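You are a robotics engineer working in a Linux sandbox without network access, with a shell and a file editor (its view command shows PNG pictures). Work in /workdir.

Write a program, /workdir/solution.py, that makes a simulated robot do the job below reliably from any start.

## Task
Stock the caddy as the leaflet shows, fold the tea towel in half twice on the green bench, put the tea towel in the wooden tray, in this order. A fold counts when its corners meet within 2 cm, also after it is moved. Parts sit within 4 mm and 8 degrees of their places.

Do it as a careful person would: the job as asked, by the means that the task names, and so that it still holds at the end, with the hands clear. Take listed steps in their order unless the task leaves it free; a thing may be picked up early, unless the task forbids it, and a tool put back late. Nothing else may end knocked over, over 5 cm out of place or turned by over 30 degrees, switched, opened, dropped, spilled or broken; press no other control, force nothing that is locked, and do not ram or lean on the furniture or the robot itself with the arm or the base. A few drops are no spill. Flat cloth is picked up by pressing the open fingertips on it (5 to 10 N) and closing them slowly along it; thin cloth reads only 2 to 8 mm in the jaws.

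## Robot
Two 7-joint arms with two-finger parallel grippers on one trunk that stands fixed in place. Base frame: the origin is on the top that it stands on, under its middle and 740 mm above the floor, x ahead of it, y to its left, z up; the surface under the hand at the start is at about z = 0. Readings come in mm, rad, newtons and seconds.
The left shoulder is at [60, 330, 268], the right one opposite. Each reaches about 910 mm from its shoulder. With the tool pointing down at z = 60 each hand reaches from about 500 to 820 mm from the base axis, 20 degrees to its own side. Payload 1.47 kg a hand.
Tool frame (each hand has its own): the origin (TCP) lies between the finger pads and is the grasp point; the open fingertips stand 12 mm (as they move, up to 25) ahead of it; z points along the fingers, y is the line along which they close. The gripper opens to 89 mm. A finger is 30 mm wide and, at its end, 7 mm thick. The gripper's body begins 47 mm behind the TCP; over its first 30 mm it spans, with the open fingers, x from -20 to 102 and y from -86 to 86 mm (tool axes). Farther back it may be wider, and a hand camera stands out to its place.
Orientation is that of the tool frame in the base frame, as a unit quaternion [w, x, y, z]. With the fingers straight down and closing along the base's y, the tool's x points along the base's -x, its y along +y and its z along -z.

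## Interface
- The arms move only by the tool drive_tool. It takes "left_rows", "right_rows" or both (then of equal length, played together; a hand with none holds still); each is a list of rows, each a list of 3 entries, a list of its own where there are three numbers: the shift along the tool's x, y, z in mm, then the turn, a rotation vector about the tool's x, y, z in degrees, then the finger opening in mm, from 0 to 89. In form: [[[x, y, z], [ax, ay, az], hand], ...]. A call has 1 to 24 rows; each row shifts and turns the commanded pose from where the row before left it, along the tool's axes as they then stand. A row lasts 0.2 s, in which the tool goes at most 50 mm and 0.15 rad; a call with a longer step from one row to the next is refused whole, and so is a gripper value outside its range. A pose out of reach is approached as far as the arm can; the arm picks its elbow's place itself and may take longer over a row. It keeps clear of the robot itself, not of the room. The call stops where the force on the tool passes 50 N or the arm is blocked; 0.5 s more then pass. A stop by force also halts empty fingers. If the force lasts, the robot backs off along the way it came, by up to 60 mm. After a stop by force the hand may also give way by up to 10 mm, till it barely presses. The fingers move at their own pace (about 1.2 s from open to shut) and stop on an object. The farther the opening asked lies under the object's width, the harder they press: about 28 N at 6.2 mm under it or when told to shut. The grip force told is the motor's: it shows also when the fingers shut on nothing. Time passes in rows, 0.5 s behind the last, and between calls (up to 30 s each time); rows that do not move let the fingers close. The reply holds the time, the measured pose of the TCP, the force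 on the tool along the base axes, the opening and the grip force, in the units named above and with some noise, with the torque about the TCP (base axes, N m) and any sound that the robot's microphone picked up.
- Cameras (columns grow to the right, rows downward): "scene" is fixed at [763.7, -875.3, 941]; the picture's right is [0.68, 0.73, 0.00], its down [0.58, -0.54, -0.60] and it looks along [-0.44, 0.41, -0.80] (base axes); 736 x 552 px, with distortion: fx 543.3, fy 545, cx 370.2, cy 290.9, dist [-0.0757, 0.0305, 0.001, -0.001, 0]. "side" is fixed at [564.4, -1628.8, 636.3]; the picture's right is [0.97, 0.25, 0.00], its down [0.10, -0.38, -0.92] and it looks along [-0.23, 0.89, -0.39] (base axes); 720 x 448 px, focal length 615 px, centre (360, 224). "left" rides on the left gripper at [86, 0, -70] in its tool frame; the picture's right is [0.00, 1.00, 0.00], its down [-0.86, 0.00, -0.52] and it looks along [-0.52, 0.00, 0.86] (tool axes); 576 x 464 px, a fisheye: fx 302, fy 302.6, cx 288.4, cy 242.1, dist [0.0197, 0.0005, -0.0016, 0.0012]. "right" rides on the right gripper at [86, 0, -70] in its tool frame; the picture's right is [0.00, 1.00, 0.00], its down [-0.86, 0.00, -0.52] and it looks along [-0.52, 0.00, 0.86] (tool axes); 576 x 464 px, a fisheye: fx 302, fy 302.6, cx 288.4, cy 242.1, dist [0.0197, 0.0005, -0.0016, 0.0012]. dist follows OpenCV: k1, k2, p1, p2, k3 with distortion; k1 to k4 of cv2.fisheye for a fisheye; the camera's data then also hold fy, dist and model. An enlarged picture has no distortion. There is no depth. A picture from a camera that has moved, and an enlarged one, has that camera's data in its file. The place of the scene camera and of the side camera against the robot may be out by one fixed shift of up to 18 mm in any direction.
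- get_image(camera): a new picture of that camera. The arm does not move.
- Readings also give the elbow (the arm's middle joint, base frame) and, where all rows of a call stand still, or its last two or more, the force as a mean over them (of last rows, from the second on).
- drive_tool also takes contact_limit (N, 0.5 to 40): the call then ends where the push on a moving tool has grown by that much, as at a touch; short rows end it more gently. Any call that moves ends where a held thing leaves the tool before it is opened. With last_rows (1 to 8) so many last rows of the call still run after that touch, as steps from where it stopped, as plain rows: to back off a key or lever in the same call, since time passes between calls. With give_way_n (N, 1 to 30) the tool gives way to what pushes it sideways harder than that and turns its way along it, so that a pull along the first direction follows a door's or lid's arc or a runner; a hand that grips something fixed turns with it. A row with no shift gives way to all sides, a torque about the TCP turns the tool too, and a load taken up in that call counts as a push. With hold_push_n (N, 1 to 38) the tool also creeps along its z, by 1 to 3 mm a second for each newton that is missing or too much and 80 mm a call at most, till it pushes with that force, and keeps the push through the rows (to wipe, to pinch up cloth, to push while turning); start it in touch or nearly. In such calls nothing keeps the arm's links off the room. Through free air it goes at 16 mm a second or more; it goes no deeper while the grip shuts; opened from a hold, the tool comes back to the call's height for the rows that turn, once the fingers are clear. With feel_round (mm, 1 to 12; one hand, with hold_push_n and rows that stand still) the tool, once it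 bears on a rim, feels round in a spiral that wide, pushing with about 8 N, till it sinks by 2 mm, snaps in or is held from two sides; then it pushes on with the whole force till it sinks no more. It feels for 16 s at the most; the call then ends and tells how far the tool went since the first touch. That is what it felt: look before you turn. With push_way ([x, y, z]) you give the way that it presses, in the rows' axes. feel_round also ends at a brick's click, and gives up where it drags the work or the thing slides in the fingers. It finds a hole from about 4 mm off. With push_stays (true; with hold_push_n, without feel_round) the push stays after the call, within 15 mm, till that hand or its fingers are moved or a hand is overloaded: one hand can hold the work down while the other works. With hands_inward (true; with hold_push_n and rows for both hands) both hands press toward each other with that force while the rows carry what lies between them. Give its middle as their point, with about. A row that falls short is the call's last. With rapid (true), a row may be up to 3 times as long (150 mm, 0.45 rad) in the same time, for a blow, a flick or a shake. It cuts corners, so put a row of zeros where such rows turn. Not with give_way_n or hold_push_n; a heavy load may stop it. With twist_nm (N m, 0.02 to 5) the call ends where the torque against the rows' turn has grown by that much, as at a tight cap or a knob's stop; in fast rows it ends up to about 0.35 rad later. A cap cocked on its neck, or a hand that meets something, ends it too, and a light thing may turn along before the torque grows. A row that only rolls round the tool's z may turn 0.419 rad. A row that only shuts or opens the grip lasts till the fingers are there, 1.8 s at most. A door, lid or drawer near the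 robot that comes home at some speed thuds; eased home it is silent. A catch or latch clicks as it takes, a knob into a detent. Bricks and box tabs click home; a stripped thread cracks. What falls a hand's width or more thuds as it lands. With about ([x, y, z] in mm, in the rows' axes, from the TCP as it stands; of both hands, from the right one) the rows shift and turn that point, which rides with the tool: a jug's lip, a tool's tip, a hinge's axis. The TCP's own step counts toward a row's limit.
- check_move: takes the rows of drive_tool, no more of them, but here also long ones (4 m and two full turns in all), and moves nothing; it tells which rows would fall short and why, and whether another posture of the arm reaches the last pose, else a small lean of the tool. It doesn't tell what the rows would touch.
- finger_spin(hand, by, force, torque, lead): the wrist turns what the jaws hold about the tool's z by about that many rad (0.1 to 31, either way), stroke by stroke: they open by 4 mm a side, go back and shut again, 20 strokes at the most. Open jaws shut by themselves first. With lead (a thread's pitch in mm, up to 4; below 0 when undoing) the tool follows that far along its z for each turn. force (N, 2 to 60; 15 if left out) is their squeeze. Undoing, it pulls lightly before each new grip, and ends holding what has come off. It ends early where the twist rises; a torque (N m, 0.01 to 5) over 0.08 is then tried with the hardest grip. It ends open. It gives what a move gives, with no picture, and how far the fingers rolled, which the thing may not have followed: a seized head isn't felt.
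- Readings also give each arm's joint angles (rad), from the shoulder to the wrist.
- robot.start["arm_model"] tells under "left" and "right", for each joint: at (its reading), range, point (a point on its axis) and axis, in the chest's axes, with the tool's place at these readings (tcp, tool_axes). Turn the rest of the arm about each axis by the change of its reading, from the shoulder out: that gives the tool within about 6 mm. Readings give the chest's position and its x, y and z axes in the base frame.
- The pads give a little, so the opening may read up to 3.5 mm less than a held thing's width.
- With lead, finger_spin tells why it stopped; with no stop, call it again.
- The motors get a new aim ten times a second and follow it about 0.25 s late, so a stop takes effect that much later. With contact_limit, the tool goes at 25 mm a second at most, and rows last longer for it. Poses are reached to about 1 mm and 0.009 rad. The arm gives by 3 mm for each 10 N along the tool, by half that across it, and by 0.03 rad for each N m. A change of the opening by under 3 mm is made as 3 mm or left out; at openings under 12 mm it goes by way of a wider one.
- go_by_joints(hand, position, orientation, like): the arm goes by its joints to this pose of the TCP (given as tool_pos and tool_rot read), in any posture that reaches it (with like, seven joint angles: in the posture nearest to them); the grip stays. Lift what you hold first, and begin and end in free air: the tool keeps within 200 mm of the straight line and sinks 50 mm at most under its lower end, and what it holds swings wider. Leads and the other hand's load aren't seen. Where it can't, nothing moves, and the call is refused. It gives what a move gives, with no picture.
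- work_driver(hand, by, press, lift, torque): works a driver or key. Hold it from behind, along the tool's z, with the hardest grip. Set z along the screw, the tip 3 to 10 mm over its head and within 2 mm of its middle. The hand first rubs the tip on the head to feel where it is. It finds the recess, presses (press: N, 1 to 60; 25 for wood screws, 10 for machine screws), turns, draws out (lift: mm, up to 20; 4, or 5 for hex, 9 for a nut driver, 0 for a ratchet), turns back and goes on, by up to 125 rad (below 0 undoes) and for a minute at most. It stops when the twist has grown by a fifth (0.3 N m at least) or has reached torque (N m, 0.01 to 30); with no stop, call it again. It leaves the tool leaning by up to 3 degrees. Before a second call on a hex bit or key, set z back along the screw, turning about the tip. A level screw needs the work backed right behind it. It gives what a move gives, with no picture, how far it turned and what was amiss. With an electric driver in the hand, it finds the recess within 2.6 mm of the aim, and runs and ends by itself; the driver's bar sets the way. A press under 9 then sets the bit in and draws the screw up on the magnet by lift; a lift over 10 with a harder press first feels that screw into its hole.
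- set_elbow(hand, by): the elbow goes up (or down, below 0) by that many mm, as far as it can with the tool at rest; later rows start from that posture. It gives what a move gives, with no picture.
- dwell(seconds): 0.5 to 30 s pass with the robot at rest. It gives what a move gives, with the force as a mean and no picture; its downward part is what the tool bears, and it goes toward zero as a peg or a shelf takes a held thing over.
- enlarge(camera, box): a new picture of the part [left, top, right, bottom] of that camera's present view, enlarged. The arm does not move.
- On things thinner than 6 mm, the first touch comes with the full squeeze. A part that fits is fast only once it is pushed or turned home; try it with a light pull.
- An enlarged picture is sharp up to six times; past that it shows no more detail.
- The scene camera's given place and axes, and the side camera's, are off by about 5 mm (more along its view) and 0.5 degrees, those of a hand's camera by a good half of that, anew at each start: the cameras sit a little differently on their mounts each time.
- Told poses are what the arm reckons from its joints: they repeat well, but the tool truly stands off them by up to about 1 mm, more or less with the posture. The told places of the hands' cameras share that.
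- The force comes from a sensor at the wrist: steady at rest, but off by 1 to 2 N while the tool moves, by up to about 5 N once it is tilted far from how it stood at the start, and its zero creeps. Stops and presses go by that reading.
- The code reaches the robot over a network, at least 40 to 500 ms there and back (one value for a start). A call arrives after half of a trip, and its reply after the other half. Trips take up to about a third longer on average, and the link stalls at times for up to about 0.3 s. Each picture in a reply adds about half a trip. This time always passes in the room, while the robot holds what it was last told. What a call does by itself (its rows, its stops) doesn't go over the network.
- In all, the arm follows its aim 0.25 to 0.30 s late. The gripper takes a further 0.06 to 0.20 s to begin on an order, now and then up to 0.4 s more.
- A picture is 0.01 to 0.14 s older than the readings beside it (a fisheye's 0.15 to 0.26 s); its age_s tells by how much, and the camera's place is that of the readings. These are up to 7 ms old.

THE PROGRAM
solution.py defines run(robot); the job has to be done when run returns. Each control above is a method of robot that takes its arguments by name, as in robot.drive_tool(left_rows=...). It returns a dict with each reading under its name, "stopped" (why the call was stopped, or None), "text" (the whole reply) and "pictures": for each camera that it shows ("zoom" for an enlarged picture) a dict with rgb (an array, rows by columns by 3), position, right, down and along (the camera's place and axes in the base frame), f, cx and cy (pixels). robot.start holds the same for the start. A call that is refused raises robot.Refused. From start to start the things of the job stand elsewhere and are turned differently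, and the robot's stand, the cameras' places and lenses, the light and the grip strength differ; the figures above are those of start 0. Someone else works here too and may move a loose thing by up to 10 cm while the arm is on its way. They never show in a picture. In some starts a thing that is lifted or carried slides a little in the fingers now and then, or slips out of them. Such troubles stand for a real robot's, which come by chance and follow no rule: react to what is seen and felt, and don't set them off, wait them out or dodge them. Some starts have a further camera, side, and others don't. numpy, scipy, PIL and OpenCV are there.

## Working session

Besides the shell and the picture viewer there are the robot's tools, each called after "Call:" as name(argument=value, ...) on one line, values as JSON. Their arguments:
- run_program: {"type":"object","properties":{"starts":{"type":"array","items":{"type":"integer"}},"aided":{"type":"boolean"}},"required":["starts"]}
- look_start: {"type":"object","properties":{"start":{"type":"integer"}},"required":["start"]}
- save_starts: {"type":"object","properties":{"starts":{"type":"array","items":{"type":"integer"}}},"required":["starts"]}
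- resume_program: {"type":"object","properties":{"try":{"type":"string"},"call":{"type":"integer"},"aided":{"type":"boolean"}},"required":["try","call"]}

Start 0 reads:
clock: 0.0
left_tool_pos: [384.7, -72.2, 345.2]
left_tool_rot: [0.0, 0.0, 1.0, 0.0]
left_wrist_force: [0.0, 0.0, 0.0]
left_ft_torque: [0.0, 0.0, 0.0]
left_finger_gap: 88.9
left_finger_force: 0.1
left_joint angles: [0.843, 0.138, 0.052, 1.538, -0.007, 1.466, -2.244]
left_elbow: [118.9, 258.8, 550.9]
right_tool_pos: [68.8, -730.8, 302.2]
right_tool_rot: [0.0, -0.001, 1.0, 0.0]
right_wrist_force: [0.0, 0.0, 0.0]
right_ft_torque: [0.0, 0.0, 0.0]
right_finger_gap: 88.9
right_finger_force: 0.0
right_joint angles: [-1.531, -0.265, -0.016, 2.101, -0.005, 1.306, 1.595]
right_elbow: [57.9, -303.9, 564.9]
chest position: [0.0, -0.0, 268.3]
chest axes: [[1.0, 0.0, 0.0], [0.0, 1.0, 0.0], [0.0, 0.0, 1.0]]
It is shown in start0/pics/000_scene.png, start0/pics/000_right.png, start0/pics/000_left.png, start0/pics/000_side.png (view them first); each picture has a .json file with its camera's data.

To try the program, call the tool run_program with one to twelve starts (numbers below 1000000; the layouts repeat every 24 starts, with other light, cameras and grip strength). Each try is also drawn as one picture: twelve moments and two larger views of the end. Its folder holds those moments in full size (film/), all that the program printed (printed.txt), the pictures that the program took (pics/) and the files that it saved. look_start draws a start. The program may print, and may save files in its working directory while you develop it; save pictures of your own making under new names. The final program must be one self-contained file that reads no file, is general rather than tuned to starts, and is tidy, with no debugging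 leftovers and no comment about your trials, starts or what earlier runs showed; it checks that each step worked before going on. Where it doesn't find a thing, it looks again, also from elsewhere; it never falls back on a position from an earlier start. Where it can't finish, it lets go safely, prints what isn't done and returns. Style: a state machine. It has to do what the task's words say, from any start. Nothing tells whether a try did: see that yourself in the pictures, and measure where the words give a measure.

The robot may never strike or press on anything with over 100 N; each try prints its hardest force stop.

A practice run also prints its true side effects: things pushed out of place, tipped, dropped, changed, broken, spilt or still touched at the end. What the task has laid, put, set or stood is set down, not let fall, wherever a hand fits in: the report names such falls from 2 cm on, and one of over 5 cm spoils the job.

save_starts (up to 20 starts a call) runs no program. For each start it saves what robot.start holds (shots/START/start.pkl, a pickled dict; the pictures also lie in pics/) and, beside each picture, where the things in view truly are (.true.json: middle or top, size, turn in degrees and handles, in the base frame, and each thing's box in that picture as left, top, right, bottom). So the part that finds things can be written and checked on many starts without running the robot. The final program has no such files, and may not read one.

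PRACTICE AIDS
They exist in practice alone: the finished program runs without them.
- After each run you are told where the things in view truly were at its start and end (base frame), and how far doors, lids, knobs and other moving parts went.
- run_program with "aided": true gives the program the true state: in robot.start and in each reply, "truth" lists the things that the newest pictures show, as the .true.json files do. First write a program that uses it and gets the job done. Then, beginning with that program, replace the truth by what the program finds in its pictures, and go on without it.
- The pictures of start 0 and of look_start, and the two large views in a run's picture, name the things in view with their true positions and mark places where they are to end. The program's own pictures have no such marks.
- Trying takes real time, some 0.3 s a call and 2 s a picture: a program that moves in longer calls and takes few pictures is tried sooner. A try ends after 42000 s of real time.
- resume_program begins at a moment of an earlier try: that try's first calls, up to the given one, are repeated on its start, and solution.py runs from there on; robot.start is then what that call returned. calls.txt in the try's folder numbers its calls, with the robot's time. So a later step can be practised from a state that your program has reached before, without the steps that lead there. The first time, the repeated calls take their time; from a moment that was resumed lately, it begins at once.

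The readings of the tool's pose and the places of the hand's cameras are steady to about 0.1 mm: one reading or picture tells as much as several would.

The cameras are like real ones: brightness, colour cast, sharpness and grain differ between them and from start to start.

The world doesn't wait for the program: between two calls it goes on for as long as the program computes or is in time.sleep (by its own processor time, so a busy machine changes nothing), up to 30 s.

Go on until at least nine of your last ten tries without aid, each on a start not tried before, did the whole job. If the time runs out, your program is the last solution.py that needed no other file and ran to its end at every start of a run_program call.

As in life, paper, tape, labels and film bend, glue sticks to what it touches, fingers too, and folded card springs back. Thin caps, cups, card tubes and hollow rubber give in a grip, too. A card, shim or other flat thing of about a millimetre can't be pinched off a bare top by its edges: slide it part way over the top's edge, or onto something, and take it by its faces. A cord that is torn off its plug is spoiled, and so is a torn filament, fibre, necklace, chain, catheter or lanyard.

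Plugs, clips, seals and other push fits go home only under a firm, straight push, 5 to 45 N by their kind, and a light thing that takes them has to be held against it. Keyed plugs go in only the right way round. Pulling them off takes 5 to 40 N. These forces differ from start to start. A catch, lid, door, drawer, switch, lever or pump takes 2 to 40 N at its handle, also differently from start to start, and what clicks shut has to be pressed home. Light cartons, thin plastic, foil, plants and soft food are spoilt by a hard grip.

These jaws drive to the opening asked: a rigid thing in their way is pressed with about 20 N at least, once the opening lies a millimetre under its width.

```bash
cd /workdir; ls -laR . | head -50; nproc; free -g; python3 -c "import sys, numpy, scipy, cv2, PIL; print(sys.version, numpy.__version__, scipy.__version__, cv2.__version__)"; for f in start0/pics/*.json; do echo $f; cat $f; echo; done
```

```text
.:
total 16
drwxr-xr-x  4 agent agent 4096 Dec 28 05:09 .
drwxr-xr-x 22 root  root  4096 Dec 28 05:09 ..
drwxr-xr-x  2 agent agent 4096 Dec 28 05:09 pics
drwxr-xr-x  3 agent agent 4096 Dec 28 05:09 start0

./pics:
total 8
drwxr-xr-x 2 agent agent 4096 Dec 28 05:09 .
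drwxr-xr-x 4 agent agent 4096 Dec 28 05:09 ..

./start0:
total 12
drwxr-xr-x 3 agent agent 4096 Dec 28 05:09 .
drwxr-xr-x 4 agent agent 4096 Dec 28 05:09 ..
drwxr-xr-x 2 agent agent 4096 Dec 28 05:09 pics

./start0/pics:
total 1792
drwxr-xr-x 2 agent agent   4096 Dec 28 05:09 .
drwxr-xr-x 3 agent agent   4096 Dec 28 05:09 ..
-rw-r--r-- 1 agent agent    266 Jan  1  1970 000_left.json
-rw-r--r-- 1 agent agent 328330 Jan  1  1970 000_left.png
-rw-r--r-- 1 agent agent    270 Jan  1  1970 000_right.json
-rw-r--r-- 1 agent agent 357943 Jan  1  1970 000_right.png
-rw-r--r-- 1 agent agent    268 Jan  1  1970 000_scene.json
-rw-r--r-- 1 agent agent 639808 Jan  1  1970 000_scene.png
-rw-r--r-- 1 agent agent    195 Jan  1  1970 000_side.json
-rw-r--r-- 1 agent agent 474306 Jan  1  1970 000_side.png
2
               total        used        free      shared  buff/cache   available
Mem:               3           0           3           0           0           3
Swap:              0           0           0
3.13.15 (main, Aug  5 2026, 12:25:43) [GCC 15.3.0] 2.3.5 1.16.1 4.12.0
start0/pics/000_left.json
{"position": [299.6, -72.5, 414.1], "right": [-0.0004, 1.0, -0.0001], "down": [0.8559, 0.0005, 0.517], "along": [0.517, 0.0002, -0.8559], "f": 302.0, "cx": 288.4, "cy": 242.1, "fy": 302.6, "dist": [0.0197, 0.0005, -0.0016, 0.0012], "model": "fisheye", "age_s": 0.24}
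start0/pics/000_right.json
{"position": [-17.1, -731.2, 372.7], "right": [-0.0014, 1.0, -0.0007], "down": [0.8561, 0.0016, 0.5168], "along": [0.5168, 0.0001, -0.8561], "f": 302.0, "cx": 288.4, "cy": 242.1, "fy": 302.6, "dist": [0.0197, 0.0005, -0.0016, 0.0012], "model": "fisheye", "age_s": 0.223}
start0/pics/000_scene.json
{"position": [763.7, -875.3, 941.0], "right": [0.6793, 0.7339, 0.0], "down": [0.5849, -0.5414, -0.604], "along": [-0.4432, 0.4103, -0.797], "f": 543.3, "cx": 370.2, "cy": 290.9, "fy": 545.0, "dist": [-0.0757, 0.0305, 0.001, -0.001, 0], "model": "radial", "age_s": 0.1}
start0/pics/000_side.json
{"position": [564.4, -1628.8, 636.3], "right": [0.9677, 0.252, 0.0], "down": [0.0991, -0.3805, -0.9195], "along": [-0.2317, 0.8898, -0.3931], "f": 615.4, "cx": 360.0, "cy": 224.0, "age_s": 0.113}
```

View /workdir/start0/pics/000_scene.png

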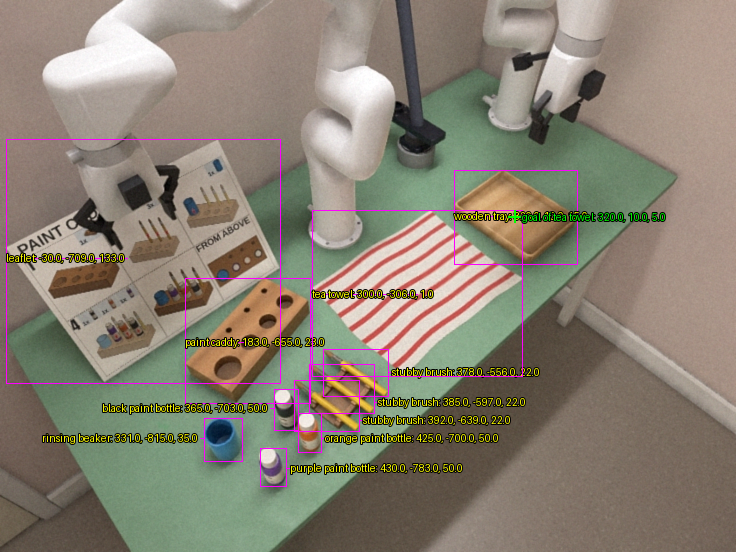

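View /workdir/start0/pics/000_right.png

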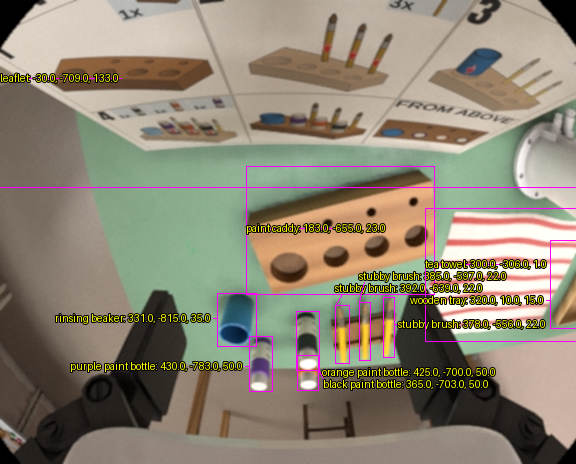

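View /workdir/start0/pics/000_left.png

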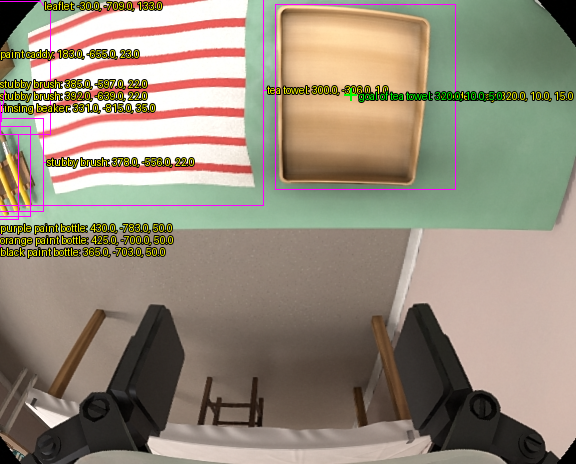

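View /workdir/start0/pics/000_side.png

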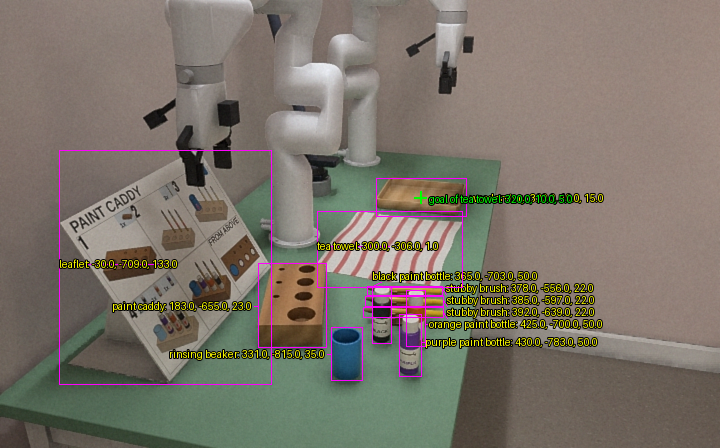

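Call:
save_starts(starts=[0,1,2,3,4,5,6,7,8,9,10,11,12,13,14,15,16,17,18,19])

```text
shots/0: start.pkl, pics/000_scene.true.json, pics/000_right.true.json, pics/000_left.true.json, pics/000_side.true.json
shots/1: start.pkl, pics/000_scene.true.json, pics/000_right.true.json, pics/000_left.true.json, pics/000_side.true.json
shots/2: start.pkl, pics/000_scene.true.json, pics/000_right.true.json, pics/000_left.true.json, pics/000_side.true.json
shots/3: start.pkl, pics/000_scene.true.json, pics/000_right.true.json, pics/000_left.true.json, pics/000_side.true.json
shots/4: start.pkl, pics/000_scene.true.json, pics/000_right.true.json, pics/000_left.true.json, pics/000_side.true.json
shots/5: start.pkl, pics/000_scene.true.json, pics/000_right.true.json, pics/000_left.true.json, pics/000_side.true.json
shots/6: start.pkl, pics/000_scene.true.json, pics/000_right.true.json, pics/000_left.true.json, pics/000_side.true.json
shots/7: start.pkl, pics/000_scene.true.json, pics/000_right.true.json, pics/000_left.true.json, pics/000_side.true.json
shots/8: start.pkl, pics/000_scene.true.json, pics/000_right.true.json, pics/000_left.true.json, pics/000_side.true.json
shots/9: start.pkl, pics/000_scene.true.json, pics/000_right.true.json, pics/000_left.true.json, pics/000_side.true.json
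shots/10: start.pkl, pics/000_scene.true.json, pics/000_right.true.json, pics/000_left.true.json, pics/000_side.true.json
shots/11: start.pkl, pics/000_scene.true.json, pics/000_right.true.json, pics/000_left.true.json, pics/000_side.true.json
shots/12: start.pkl, pics/000_scene.true.json, pics/000_right.true.json, pics/000_left.true.json, pics/000_side.true.json
shots/13: start.pkl, pics/000_scene.true.json, pics/000_right.true.json, pics/000_left.true.json, pics/000_side.true.json
shots/14: start.pkl, pics/000_scene.true.json, pics/000_right.true.json, pics/000_left.true.json, pics/000_side.true.json
shots/15: start.pkl, pics/000_scene.true.json, pics/000_right.true.json, pics/000_left.true.json, pics/000_side.true.json
shots/16: start.pkl, pics/000_scene.true.json, pics/000_right.true.json, pics/000_left.true.json, pics/000_side.true.json
shots/17: start.pkl, pics/000_scene.true.json, pics/000_right.true.json, pics/000_left.true.json, pics/000_side.true.json
shots/18: start.pkl, pics/000_scene.true.json, pics/000_right.true.json, pics/000_left.true.json, pics/000_side.true.json
shots/19: start.pkl, pics/000_scene.true.json, pics/000_right.true.json, pics/000_left.true.json, pics/000_side.true.json
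```

Call:
save_starts(starts=[20,21,22,23,24,25,26,27])

```text
shots/20: start.pkl, pics/000_scene.true.json, pics/000_right.true.json, pics/000_left.true.json, pics/000_side.true.json
shots/21: start.pkl, pics/000_scene.true.json, pics/000_right.true.json, pics/000_left.true.json, pics/000_side.true.json
shots/22: start.pkl, pics/000_scene.true.json, pics/000_right.true.json, pics/000_left.true.json, pics/000_side.true.json
shots/23: start.pkl, pics/000_scene.true.json, pics/000_right.true.json, pics/000_left.true.json, pics/000_side.true.json
shots/24: start.pkl, pics/000_scene.true.json, pics/000_right.true.json, pics/000_left.true.json, pics/000_side.true.json
shots/25: start.pkl, pics/000_scene.true.json, pics/000_right.true.json, pics/000_left.true.json, pics/000_side.true.json
shots/26: start.pkl, pics/000_scene.true.json, pics/000_right.true.json, pics/000_left.true.json, pics/000_side.true.json
shots/27: start.pkl, pics/000_scene.true.json, pics/000_right.true.json, pics/000_left.true.json, pics/000_side.true.json
```

```bash
cd /workdir; ls shots shots/0 shots/0/pics; cat shots/0/pics/000_scene.true.json; echo; python3 -c "
import pickle
s=pickle.load(open('shots/0/start.pkl','rb'))
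for k,v in s.items():
    if k=='pictures':
        for c,p in v.items(): print(c,{a:(b.shape if hasattr(b,'shape') else b) for a,b in p.items()})
    else: print(k,repr(v))
"
```

```text
shots:
0
1
10
11
12
13
14
15
16
17
18
19
2
20
21
22
23
24
25
26
27
3
4
5
6
7
8
9

shots/0:
pics
start.pkl

shots/0/pics:
000_left.json
000_left.png
000_left.true.json
000_right.json
000_right.png
000_right.true.json
000_scene.json
000_scene.png
000_scene.true.json
000_side.json
000_side.png
000_side.true.json
{"time_s": 0.0, "things": [{"name": "paint caddy", "centre": [183.0, -655.0, 23.0], "size": [240.0, 112.0, 45.0], "yaw": 106.0, "tilt": 0, "foot_top_z": [0.0, 45.0], "box": [185, 278, 310, 403]}, {"name": "rinsing beaker", "centre": [331.0, -815.0, 35.0], "size": [50.0, 50.0, 70.0], "yaw": 63.0, "tilt": 0, "foot_top_z": [0.0, 70.0], "box": [204, 418, 242, 461]}, {"name": "purple paint bottle", "centre": [430.0, -783.0, 50.0], "size": [33.0, 33.0, 100.0], "yaw": 177.0, "tilt": 0, "foot_top_z": [0.0, 100.0], "box": [260, 448, 286, 486]}, {"name": "orange paint bottle", "centre": [425.0, -700.0, 50.0], "size": [33.0, 33.0, 100.0], "yaw": 159.0, "tilt": 0, "foot_top_z": [0.0, 100.0], "box": [298, 413, 321, 452]}, {"name": "black paint bottle", "centre": [365.0, -703.0, 50.0], "size": [33.0, 33.0, 100.0], "yaw": -179.0, "tilt": 0, "foot_top_z": [0.0, 100.0], "box": [274, 389, 298, 430]}, {"name": "stubby brush", "centre": [392.0, -639.0, 22.0], "size": [12.0, 12.0, 150.0], "yaw": 99.0, "tilt": 90, "foot_top_z": [16.0, 28.0], "box": [294, 380, 359, 431]}, {"name": "stubby brush", "centre": [385.0, -597.0, 22.0], "size": [12.0, 12.0, 150.0], "yaw": 99.0, "tilt": 90, "foot_top_z": [16.0, 28.0], "box": [309, 364, 374, 413]}, {"name": "stubby brush", "centre": [378.0, -556.0, 22.0], "size":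 [12.0, 12.0, 150.0], "yaw": 99.0, "tilt": 90, "foot_top_z": [16.0, 28.0], "box": [323, 349, 388, 396]}, {"name": "tea towel", "centre": [300.0, -306.0, 1.0], "corners": [[166.0, -119.0, 1.0], [157.0, -482.0, 1.0], [440.0, -485.0, 1.0], [449.0, -121.0, 1.0]], "top_z": 3.0, "own_corners": [[449.0, -121.0, 1.0], [166.0, -119.0, 1.0], [157.0, -482.0, 1.0], [440.0, -485.0, 1.0]], "lies_open": 1.0, "box": [312, 210, 522, 376]}, {"name": "green bench", "top": [170.0, -280.0, 0.0], "size": [1480.0, 680.0], "yaw": 90.0}, {"name": "towel tray", "top": [320.0, 10.0, 5.0], "size": [180.0, 220.0], "yaw": 90.0}, {"name": "leaflet", "centre": [-30.0, -709.0, 133.0], "size": [420.0, 193.0, 265.0], "yaw": 90.0, "tilt": 0, "foot_top_z": [0.0, 265.0], "box": [6, 139, 280, 383]}, {"name": "wooden tray", "centre": [320.0, 10.0, 15.0], "size": [190.0, 230.0, 30.0], "yaw": 90.0, "tilt": 0, "foot_top_z": [0.0, 30.0], "box": [454, 170, 577, 264]}]}
stopped None
text 'clock: 0.0\nleft_tool_pos: [384.7, -72.2, 345.2]\nleft_tool_rot: [0.0, 0.0, 1.0, 0.0]\nleft_wrist_force: [0.0, 0.0, 0.0]\nleft_ft_torque: [0.0, 0.0, 0.0]\nleft_finger_gap: 88.9\nleft_finger_force: 0.1\nleft_joint angles: [0.843, 0.138, 0.052, 1.538, -0.007, 1.466, -2.244]\nleft_elbow: [118.9, 258.8, 550.9]\nright_tool_pos: [68.8, -730.8, 302.2]\nright_tool_rot: [0.0, -0.001, 1.0, 0.0]\nright_wrist_force: [0.0, 0.0, 0.0]\nright_ft_torque: [0.0, 0.0, 0.0]\nright_finger_gap: 88.9\nright_finger_force: 0.0\nright_joint angles: [-1.531, -0.265, -0.016, 2.101, -0.005, 1.306, 1.595]\nright_elbow: [57.9, -303.9, 564.9]\nchest position: [0.0, -0.0, 268.3]\nchest axes: [[1.0, 0.0, 0.0], [0.0, 1.0, 0.0], [0.0, 0.0, 1.0]]'
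clock 0.0
left_tool_pos [384.7, -72.2, 345.2]
left_tool_rot [0.0, 0.0, 1.0, 0.0]
left_wrist_force [0.0, 0.0, 0.0]
left_ft_torque [0.0, 0.0, 0.0]
left_finger_gap 88.9
left_finger_force 0.1
left_joint angles [0.843, 0.138, 0.052, 1.538, -0.007, 1.466, -2.244]
left_elbow [118.9, 258.8, 550.9]
right_tool_pos [68.8, -730.8, 302.2]
right_tool_rot [0.0, -0.001, 1.0, 0.0]
right_wrist_force [0.0, 0.0, 0.0]
right_ft_torque [0.0, 0.0, 0.0]
right_finger_gap 88.9
right_finger_force 0.0
right_joint angles [-1.531, -0.265, -0.016, 2.101, -0.005, 1.306, 1.595]
right_elbow [57.9, -303.9, 564.9]
chest position [0.0, -0.0, 268.3]
chest axes [[1.0, 0.0, 0.0], [0.0, 1.0, 0.0], [0.0, 0.0, 1.0]]
scene {'position': (3,), 'right': (3,), 'down': (3,), 'along': (3,), 'f': 543.3, 'cx': 370.2, 'cy': 290.9, 'fy': 545.0, 'dist': (5,), 'model': 'radial', 'age_s': 0.1, 'rgb': (552, 736, 3)}
right {'position': (3,), 'right': (3,), 'down': (3,), 'along': (3,), 'f': 302.0, 'cx': 288.4, 'cy': 242.1, 'fy': 302.6, 'dist': (4,), 'model': 'fisheye', 'age_s': 0.223, 'rgb': (464, 576, 3)}
left {'position': (3,), 'right': (3,), 'down': (3,), 'along': (3,), 'f': 302.0, 'cx': 288.4, 'cy': 242.1, 'fy': 302.6, 'dist': (4,), 'model': 'fisheye', 'age_s': 0.24, 'rgb': (464, 576, 3)}
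side {'position': (3,), 'right': (3,), 'down': (3,), 'along': (3,), 'f': 615.4, 'cx': 360.0, 'cy': 224.0, 'age_s': 0.113, 'rgb': (448, 720, 3)}
arm_model {'left': {'at': [0.84352, 0.13806, 0.05306, 1.53833, -0.0075, 1.46555, -2.24449], 'range': [[-3.05433, 3.05433], [-2.02458, 2.05949], [-3.05433, 3.05433], [-0.05236, 3.15905], [-3.05433, 3.05433], [-1.65806, 3.10669], [-3.05433, 3.05433]], 'point': [[60.0, 330.0, 0.0], [60.0, 330.0, 0.0], [86.8, 299.9, 290.2], [119.2, 259.2, 283.0], [337.3, -12.9, 324.0], [337.3, -12.9, 324.0], [384.8, -72.3, 227.0]], 'axis': [[0.0, 0.0, -1.0], [0.747, 0.6648, 0.0], [-0.0915, 0.1028, -0.9905], [0.7809, 0.6246, -0.0073], [-0.6206, 0.777, 0.1053], [0.7814, 0.624, 0.0001], [0.0, -0.0002, 1.0]], 'slides': [False, False, False, False, False, False, False], 'tcp': [384.8, -72.3, 77.2], 'tool_axes': [[-1.0, -0.0002, 0.0], [-0.0002, 1.0, 0.0002], [0.0, 0.0002, -1.0]]}, 'right': {'at': [-1.53135, -0.26529, -0.01536, 2.10173, -0.00436, 1.30481, 1.59523], 'range': [[-3.05433, 3.05433], [-2.02458, 2.05949], [-3.05433, 3.05433], [-0.05236, 3.15905], [-3.05433, 3.05433], [-1.65806, 3.10669], [-3.05433, 3.05433]], 'point': [[60.0, -330.0, 0.0], [60.0, -330.0, 0.0], [57.0, -253.3, 282.8], [58.2, -303.9, 296.5], [66.9, -654.6, 281.4], [66.9, -654.6, 281.4], [68.8, -730.6, 184.4]], 'axis': [[0.0, 0.0, 1.0], [0.9992, 0.0394, 0.0], [-0.0103, 0.2619, 0.965], [0.9997, 0.0247, 0.004], [0.0249, -0.9646, -0.2627], [0.9997, 0.0259, -0.0003], [-0.0003, -0.0002, -1.0]], 'slides': [False, False, False, False, False, False, False], 'tcp': [68.8, -730.7, 34.6], 'tool_axes': [[-1.0, -0.0014, 0.0003], [-0.0014, 1.0, -0.0002], [-0.0003, -0.0002, -1.0]]}}
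```

```bash
cd /workdir; python3 -c "
import json,glob,pickle
for s in range(28):
    T={}
    st=pickle.load(open(f'shots/{s}/start.pkl','rb'))
    for f in sorted(glob.glob(f'shots/{s}/pics/*.true.json')):
        for t in json.load(open(f))['things']:
            key=(t['name'],str(t.get('centre',t.get('top'))))
            T[key]=t
    print('==',s, list(st['pictures']), 'L',st['left_tool_pos'],st['left_tool_rot'],'R',st['right_tool_pos'],st['right_tool_rot'], 'scene', st['pictures']['scene']['position'], st['pictures']['scene']['rgb'].shape)
    for k,t in T.items():
        print('   ',t['name'],t.get('centre',t.get('top')),t.get('size'),t.get('yaw'),t.get('own_corners',''))
" > /tmp/all.txt; head -100 /tmp/all.txt; grep == /tmp/all.txt
```

```text
== 0 ['scene', 'right', 'left', 'side'] L [384.7, -72.2, 345.2] [0.0, 0.0, 1.0, 0.0] R [68.8, -730.8, 302.2] [0.0, -0.001, 1.0, 0.0] scene [ 763.7 -875.3  941. ] (552, 736, 3)
    paint caddy [183.0, -655.0, 23.0] [240.0, 112.0, 45.0] 106.0 
    rinsing beaker [331.0, -815.0, 35.0] [50.0, 50.0, 70.0] 63.0 
    purple paint bottle [430.0, -783.0, 50.0] [33.0, 33.0, 100.0] 177.0 
    orange paint bottle [425.0, -700.0, 50.0] [33.0, 33.0, 100.0] 159.0 
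    black paint bottle [365.0, -703.0, 50.0] [33.0, 33.0, 100.0] -179.0 
    stubby brush [392.0, -639.0, 22.0] [12.0, 12.0, 150.0] 99.0 
    stubby brush [385.0, -597.0, 22.0] [12.0, 12.0, 150.0] 99.0 
    stubby brush [378.0, -556.0, 22.0] [12.0, 12.0, 150.0] 99.0 
    tea towel [300.0, -306.0, 1.0] None None [[449.0, -121.0, 1.0], [166.0, -119.0, 1.0], [157.0, -482.0, 1.0], [440.0, -485.0, 1.0]]
    green bench [170.0, -280.0, 0.0] [1480.0, 680.0] 90.0 
    towel tray [320.0, 10.0, 5.0] [180.0, 220.0] 90.0 
    leaflet [-30.0, -709.0, 133.0] [420.0, 193.0, 265.0] 90.0 
    wooden tray [320.0, 10.0, 15.0] [190.0, 230.0, 30.0] 90.0 
== 1 ['scene', 'right', 'left', 'side'] L [459.4, -56.3, 230.6] [0.0, -0.001, 1.0, 0.0] R [68.8, -730.2, 333.5] [0.0, -0.001, 1.0, 0.0] scene [ 714.7 -798.1  935.1] (552, 736, 3)
    paint caddy [147.0, -657.0, 23.0] [240.0, 112.0, 45.0] 92.0 
    rinsing beaker [303.0, -824.0, 35.0] [50.0, 50.0, 70.0] 66.0 
    purple paint bottle [423.0, -820.0, 50.0] [33.0, 33.0, 100.0] -157.0 
    orange paint bottle [456.0, -681.0, 50.0] [33.0, 33.0, 100.0] -160.0 
    black paint bottle [254.0, -734.0, 50.0] [33.0, 33.0, 100.0] -140.0 
    stubby brush [398.0, -617.0, 22.0] [12.0, 12.0, 150.0] 79.0 
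    stubby brush [406.0, -576.0, 22.0] [12.0, 12.0, 150.0] 79.0 
    stubby brush [414.0, -534.0, 22.0] [12.0, 12.0, 150.0] 79.0 
    tea towel [300.0, -306.0, 1.0] None None [[449.0, -121.0, 1.0], [166.0, -119.0, 1.0], [157.0, -482.0, 1.0], [441.0, -484.0, 1.0]]
    green bench [170.0, -280.0, 0.0] [1480.0, 680.0] 90.0 
    towel tray [320.0, 10.0, 5.0] [180.0, 220.0] 90.0 
    wooden tray [320.0, 10.0, 15.0] [190.0, 230.0, 30.0] 90.0 
    leaflet [-40.0, -644.0, 133.0] [420.0, 193.0, 265.0] 94.0 
== 2 ['scene', 'right', 'left', 'side'] L [454.8, -86.5, 271.0] [0.0, 0.0, 1.0, 0.0] R [68.3, -730.5, 271.7] [0.0, 0.0, 1.0, 0.0] scene [  742.6 -1268.8  1031.3] (552, 736, 3)
    paint caddy [162.0, -681.0, 23.0] [240.0, 112.0, 45.0] 90.0 
    rinsing beaker [330.0, -733.0, 35.0] [50.0, 50.0, 70.0] 93.0 
    purple paint bottle [425.0, -835.0, 50.0] [33.0, 33.0, 100.0] 171.0 
    orange paint bottle [474.0, -712.0, 50.0] [33.0, 33.0, 100.0] -174.0 
    black paint bottle [265.0, -722.0, 50.0] [33.0, 33.0, 100.0] -157.0 
    stubby brush [402.0, -619.0, 22.0] [12.0, 12.0, 150.0] 110.0 
    stubby brush [388.0, -580.0, 22.0] [12.0, 12.0, 150.0] 110.0 
    stubby brush [374.0, -540.0, 22.0] [12.0, 12.0, 150.0] 110.0 
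    tea towel [300.0, -306.0, 1.0] None None [[449.0, -121.0, 1.0], [166.0, -119.0, 1.0], [157.0, -482.0, 1.0], [440.0, -485.0, 1.0]]
    green bench [170.0, -280.0, 0.0] [1480.0, 680.0] 90.0 
    towel tray [320.0, 10.0, 5.0] [180.0, 220.0] 90.0 
    leaflet [-25.0, -631.0, 133.0] [420.0, 193.0, 265.0] 86.0 
    wooden tray [320.0, 10.0, 15.0] [190.0, 230.0, 30.0] 90.0 
    brush rest [397.0, -577.0, 12.0] [116.0, 70.0, 23.0] 110.0 
== 3 ['scene', 'right', 'left', 'side'] L [455.0, -85.5, 288.8] [0.0, 0.0, 1.0, 0.0] R [68.5, -730.6, 300.9] [0.0, 0.0, 1.0, 0.0] scene [  517.2 -1025.7   802.8] (552, 736, 3)
    paint caddy [192.0, -643.0, 23.0] [240.0, 112.0, 45.0] 87.0 
    rinsing beaker [372.0, -759.0, 35.0] [50.0, 50.0, 70.0] 86.0 
    purple paint bottle [477.0, -761.0, 50.0] [33.0, 33.0, 100.0] -157.0 
    orange paint bottle [310.0, -605.0, 50.0] [33.0, 33.0, 100.0] 165.0 
    black paint bottle [353.0, -672.0, 50.0] [33.0, 33.0, 100.0] -164.0 
    stubby brush [444.0, -601.0, 22.0] [12.0, 12.0, 150.0] 111.0 
    stubby brush [429.0, -562.0, 22.0] [12.0, 12.0, 150.0] 111.0 
    stubby brush [414.0, -522.0, 22.0] [12.0, 12.0, 150.0] 111.0 
    tea towel [300.0, -306.0, 1.0] None None [[449.0, -121.0, 1.0], [166.0, -119.0, 1.0], [157.0, -482.0, 1.0], [440.0, -485.0, 1.0]]
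    green bench [170.0, -280.0, 0.0] [1480.0, 680.0] 90.0 
    towel tray [320.0, 10.0, 5.0] [180.0, 220.0] 90.0 
    leaflet [-11.0, -643.0, 133.0] [420.0, 193.0, 265.0] 98.0 
    wooden tray [320.0, 10.0, 15.0] [190.0, 230.0, 30.0] 90.0 
== 4 ['scene', 'right', 'left', 'side'] L [462.4, -22.4, 311.7] [0.0, 0.0, 1.0, 0.0] R [68.5, -730.5, 301.8] [0.0, 0.0, 1.0, 0.0] scene [  641.7 -1022.4   832.7] (552, 736, 3)
    paint caddy [155.0, -664.0, 23.0] [240.0, 112.0, 45.0] 78.0 
    rinsing beaker [307.0, -774.0, 35.0] [50.0, 50.0, 70.0] 100.0 
    purple paint bottle [331.0, -856.0, 50.0] [33.0, 33.0, 100.0] -142.0 
    orange paint bottle [398.0, -725.0, 50.0] [33.0, 33.0, 100.0] -159.0 
    black paint bottle [317.0, -693.0, 50.0] [33.0, 33.0, 100.0] 168.0 
    stubby brush [431.0, -611.0, 22.0] [12.0, 12.0, 150.0] 112.0 
    stubby brush [416.0, -572.0, 22.0] [12.0, 12.0, 150.0] 112.0 
    stubby brush [401.0, -533.0, 22.0] [12.0, 12.0, 150.0] 112.0 
    tea towel [300.0, -306.0, 1.0] None None [[449.0, -121.0, 1.0], [166.0, -119.0, 1.0], [157.0, -482.0, 1.0], [441.0, -484.0, 1.0]]
    green bench [170.0, -280.0, 0.0] [1480.0, 680.0] 90.0 
    towel tray [320.0, 10.0, 5.0] [180.0, 220.0] 90.0 
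    leaflet [-37.0, -630.0, 133.0] [420.0, 193.0, 265.0] 90.0 
    wooden tray [320.0, 10.0, 15.0] [190.0, 230.0, 30.0] 90.0 
== 5 ['scene', 'right', 'left', 'side'] L [462.9, -5.9, 307.7] [0.0, 0.0, 1.0, 0.001] R [68.3, -730.5, 273.6] [0.0, 0.0, 1.0, 0.0] scene [ 645.4 -947.5  893.5] (552, 736, 3)
    paint caddy [169.0, -615.0, 23.0] [240.0, 112.0, 45.0] 91.0 
    rinsing beaker [196.0, -850.0, 35.0] [50.0, 50.0, 70.0] 82.0 
    purple paint bottle [465.0, -760.0, 50.0] [33.0, 33.0, 100.0] -170.0 
    orange paint bottle [393.0, -692.0, 50.0] [33.0, 33.0, 100.0] 168.0 
    black paint bottle [335.0, -712.0, 50.0] [33.0, 33.0, 100.0] 172.0 
    stubby brush [430.0, -621.0, 22.0] [12.0, 12.0, 150.0] 82.0 
    stubby brush [436.0, -580.0, 22.0] [12.0, 12.0, 150.0] 82.0 
    stubby brush [442.0, -538.0, 22.0] [12.0, 12.0, 150.0] 82.0 
    tea towel [300.0, -306.0, 1.0] None None [[449.0, -121.0, 1.0], [166.0, -119.0, 1.0], [157.0, -482.0, 1.0], [440.0, -485.0, 1.0]]
    green bench [170.0, -280.0, 0.0] [1480.0, 680.0] 90.0 
    towel tray [320.0, 10.0, 5.0] [180.0, 220.0] 90.0 
    leaflet [-44.0, -644.0, 133.0] [420.0, 193.0, 265.0] 95.0 
    wooden tray [320.0, 10.0, 15.0] [190.0, 230.0, 30.0] 90.0 
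== 6 ['scene', 'right', 'left', 'side'] L [387.0, -60.1, 293.4] [0.0, 0.0, 1.0, 0.0] R [68.3, -730.9, 330.0] [0.001, 0.0, 1.0, -0.001] scene [  609.9 -1162.6   708.1] (552, 736, 3)
    paint caddy [143.0, -642.0, 23.0] [240.0, 112.0, 45.0] 84.0 
    rinsing beaker [298.0, -745.0, 35.0] [50.0, 50.0, 70.0] 74.0 
    purple paint bottle [330.0, -871.0, 50.0] [33.0, 33.0, 100.0] -179.0 
    orange paint bottle [451.0, -732.0, 50.0] [33.0, 33.0, 100.0] -169.0 
    black paint bottle [381.0, -713.0, 50.0] [33.0, 33.0, 100.0] -158.0 
    stubby brush [391.0, -611.0, 22.0] [12.0, 12.0, 150.0] 57.0 
    stubby brush [414.0, -576.0, 22.0] [12.0, 12.0, 150.0] 57.0 
    stubby brush [437.0, -541.0, 22.0] [12.0, 12.0, 150.0] 57.0 
    tea towel [300.0, -306.0, 1.0] None None [[449.0, -121.0, 1.0], [166.0, -119.0, 1.0], [157.0, -482.0, 1.0], [440.0, -485.0, 1.0]]
    green bench [170.0, -280.0, 0.0] [1480.0, 680.0] 90.0 
    towel tray [320.0, 10.0, 5.0] [180.0, 220.0] 90.0 
    leaflet [-59.0, -673.0, 133.0] [420.0, 193.0, 265.0] 89.0 
    wooden tray [320.0, 10.0, 15.0] [190.0, 230.0, 30.0] 90.0 
== 7 ['scene', 'right', 'left', 'side'] L [390.0, -34.9, 312.4] [0.0, 0.0, 1.0, 0.0] R [68.8, -730.7, 283.7] [0.0, 0.0, 1.0, 0.0] scene [  731.  -1062.8  1228.3] (552, 736, 3)
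== 0 ['scene', 'right', 'left', 'side'] L [384.7, -72.2, 345.2] [0.0, 0.0, 1.0, 0.0] R [68.8, -730.8, 302.2] [0.0, -0.001, 1.0, 0.0] scene [ 763.7 -875.3  941. ] (552, 736, 3)
== 1 ['scene', 'right', 'left', 'side'] L [459.4, -56.3, 230.6] [0.0, -0.001, 1.0, 0.0] R [68.8, -730.2, 333.5] [0.0, -0.001, 1.0, 0.0] scene [ 714.7 -798.1  935.1] (552, 736, 3)
== 2 ['scene', 'right', 'left', 'side'] L [454.8, -86.5, 271.0] [0.0, 0.0, 1.0, 0.0] R [68.3, -730.5, 271.7] [0.0, 0.0, 1.0, 0.0] scene [  742.6 -1268.8  1031.3] (552, 736, 3)
== 3 ['scene', 'right', 'left', 'side'] L [455.0, -85.5, 288.8] [0.0, 0.0, 1.0, 0.0] R [68.5, -730.6, 300.9] [0.0, 0.0, 1.0, 0.0] scene [  517.2 -1025.7   802.8] (552, 736, 3)
== 4 ['scene', 'right', 'left', 'side'] L [462.4, -22.4, 311.7] [0.0, 0.0, 1.0, 0.0] R [68.5, -730.5, 301.8] [0.0, 0.0, 1.0, 0.0] scene [  641.7 -1022.4   832.7] (552, 736, 3)
== 5 ['scene', 'right', 'left', 'side'] L [462.9, -5.9, 307.7] [0.0, 0.0, 1.0, 0.001] R [68.3, -730.5, 273.6] [0.0, 0.0, 1.0, 0.0] scene [ 645.4 -947.5  893.5] (552, 736, 3)
== 6 ['scene', 'right', 'left', 'side'] L [387.0, -60.1, 293.4] [0.0, 0.0, 1.0, 0.0] R [68.3, -730.9, 330.0] [0.001, 0.0, 1.0, -0.001] scene [  609.9 -1162.6   708.1] (552, 736, 3)
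== 7 ['scene', 'right', 'left', 'side'] L [390.0, -34.9, 312.4] [0.0, 0.0, 1.0, 0.0] R [68.8, -730.7, 283.7] [0.0, 0.0, 1.0, 0.0] scene [  731.  -1062.8  1228.3] (552, 736, 3)
== 8 ['scene', 'right', 'left', 'side'] L [462.8, -18.5, 276.0] [0.0, 0.0, 1.0, 0.0] R [68.4, -730.4, 349.6] [0.0, -0.001, 1.0, 0.0] scene [  520.5 -1370.6  1015.3] (552, 736, 3)
== 9 ['scene', 'right', 'left', 'side'] L [461.7, -29.6, 340.3] [-0.001, 0.0, 1.0, 0.0] R [68.9, -730.4, 345.0] [-0.001, -0.002, 1.0, 0.0] scene [759.3 218.2 776.3] (552, 736, 3)
== 10 ['scene', 'right', 'left', 'side'] L [388.5, -48.7, 296.2] [0.0, 0.0, 1.0, 0.0] R [68.6, -730.3, 271.4] [0.0, 0.0, 1.0, 0.001] scene [  400.8 -1139.9   755.1] (552, 736, 3)
== 11 ['scene', 'right', 'left', 'side'] L [463.3, -8.0, 352.5] [0.001, 0.0, 1.0, 0.0] R [68.7, -730.5, 279.2] [0.003, 0.001, 1.0, 0.003] scene [  421.3 -1154.    832.9] (552, 736, 3)
== 12 ['scene', 'right', 'left', 'side'] L [454.8, -85.1, 288.8] [0.0, 0.0, 1.0, 0.0] R [68.4, -730.5, 279.0] [0.0, 0.0, 1.0, 0.0] scene [  749.2 -1234.8  1081.9] (552, 736, 3)
== 13 ['scene', 'right', 'left', 'side'] L [461.8, -26.7, 299.6] [0.0, 0.0, 1.0, 0.0] R [68.5, -730.3, 328.1] [0.0, 0.0, 1.0, 0.0] scene [ 706.4 -826.3  904.4] (552, 736, 3)
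== 14 ['scene', 'right', 'left', 'side'] L [454.3, -89.9, 270.9] [0.002, 0.001, 1.0, -0.001] R [68.5, -730.3, 308.3] [0.0, -0.001, 1.0, 0.0] scene [  840.6 -1035.8   652.2] (552, 736, 3)
== 15 ['scene', 'right', 'left', 'side'] L [389.9, -36.6, 279.3] [0.0, 0.0, 1.0, 0.0] R [67.9, -731.2, 360.9] [-0.002, -0.001, 1.0, -0.001] scene [721.  329.7 687.3] (552, 736, 3)
== 16 ['scene', 'right', 'left', 'side'] L [458.0, -69.3, 231.5] [0.001, 0.0, 1.0, -0.002] R [68.5, -730.5, 271.1] [0.0, 0.0, 1.0, 0.0] scene [  459.4 -1163.6   785.7] (552, 736, 3)
== 17 ['scene', 'right', 'left', 'side'] L [389.5, -41.6, 303.5] [0.0, 0.0, 1.0, 0.0] R [68.4, -730.5, 360.7] [0.0, 0.0, 1.0, 0.0] scene [751.4 243.6 746.2] (552, 736, 3)
== 18 ['scene', 'right', 'left', 'side'] L [491.8, -80.0, 231.0] [0.0, 0.0, 1.0, 0.0] R [68.4, -730.7, 273.5] [0.0, 0.0, 1.0, 0.0] scene [  951.5 -1480.1  1268.1] (552, 736, 3)
== 19 ['scene', 'right', 'left', 'side'] L [462.8, -6.6, 269.2] [0.0, 0.0, 1.0, 0.0] R [68.6, -730.4, 281.3] [0.0, 0.0, 1.0, 0.0] scene [  428.1 -1163.9   653.3] (552, 736, 3)
== 20 ['scene', 'right', 'left', 'side'] L [518.0, -4.3, 277.6] [0.0, 0.0, 1.0, 0.0] R [68.3, -730.0, 317.7] [0.0, 0.0, 1.0, 0.001] scene [  543.8 -1154.4   730.4] (552, 736, 3)
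== 21 ['scene', 'right', 'left', 'side'] L [462.8, -7.0, 345.6] [0.0, -0.001, 1.0, 0.0] R [68.4, -730.3, 278.6] [0.0, -0.001, 1.0, 0.0] scene [  559.8 -1091.6   722.7] (552, 736, 3)
== 22 ['scene', 'right', 'left', 'side'] L [388.4, -52.2, 322.3] [0.0, -0.001, 1.0, 0.0] R [68.7, -730.3, 349.6] [0.0, 0.0, 1.0, 0.0] scene [ 638.8 -985.9  925.9] (552, 736, 3)
== 23 ['scene', 'right', 'left', 'side'] L [389.7, -41.6, 280.7] [0.001, -0.001, 1.0, -0.001] R [68.2, -730.4, 322.8] [0.0, 0.0, 1.0, 0.0] scene [  523.2 -1019.7   961.9] (552, 736, 3)
== 24 ['scene', 'right', 'left', 'side'] L [456.2, -79.1, 282.1] [0.0, 0.0, 1.0, -0.001] R [68.6, -730.4, 276.9] [0.0, -0.001, 1.0, 0.0] scene [  747.  -1078.    770.3] (552, 736, 3)
== 25 ['scene', 'right', 'left', 'side'] L [389.3, -44.1, 312.6] [0.0, -0.001, 1.0, 0.0] R [68.5, -730.4, 345.5] [0.0, 0.0, 1.0, 0.0] scene [  518.5 -1190.4   632. ] (552, 736, 3)
== 26 ['scene', 'right', 'left', 'side'] L [506.5, -12.8, 284.2] [0.001, 0.0, 1.0, -0.001] R [68.3, -730.6, 360.6] [0.0, -0.001, 1.0, 0.0] scene [ 645.4 -973.1  849.5] (552, 736, 3)
== 27 ['scene', 'right', 'left', 'side'] L [389.1, -43.9, 308.2] [0.0, 0.0, 1.0, 0.0] R [68.3, -730.2, 325.3] [0.0, 0.0, 1.0, 0.001] scene [  734.9 -1000.5   722. ] (552, 736, 3)
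```

```bash
cd /workdir; mkdir -p dev tmp; python3 -c "
import pickle,numpy as np
from PIL import Image, ImageDraw
for g in range(0,24,6):
    M=Image.new('RGB',(736*3,552*2))
    for i in range(6):
        st=pickle.load(open(f'shots/{g+i}/start.pkl','rb'))
        im=Image.fromarray(st['pictures']['scene']['rgb']); ImageDraw.Draw(im).text((5,5),str(g+i),fill=(255,0,0))
        M.paste(im,(736*(i%3),552*(i//3)))
    M.save(f'tmp/scenes{g}.png')
"
```

```text
(no output)
```

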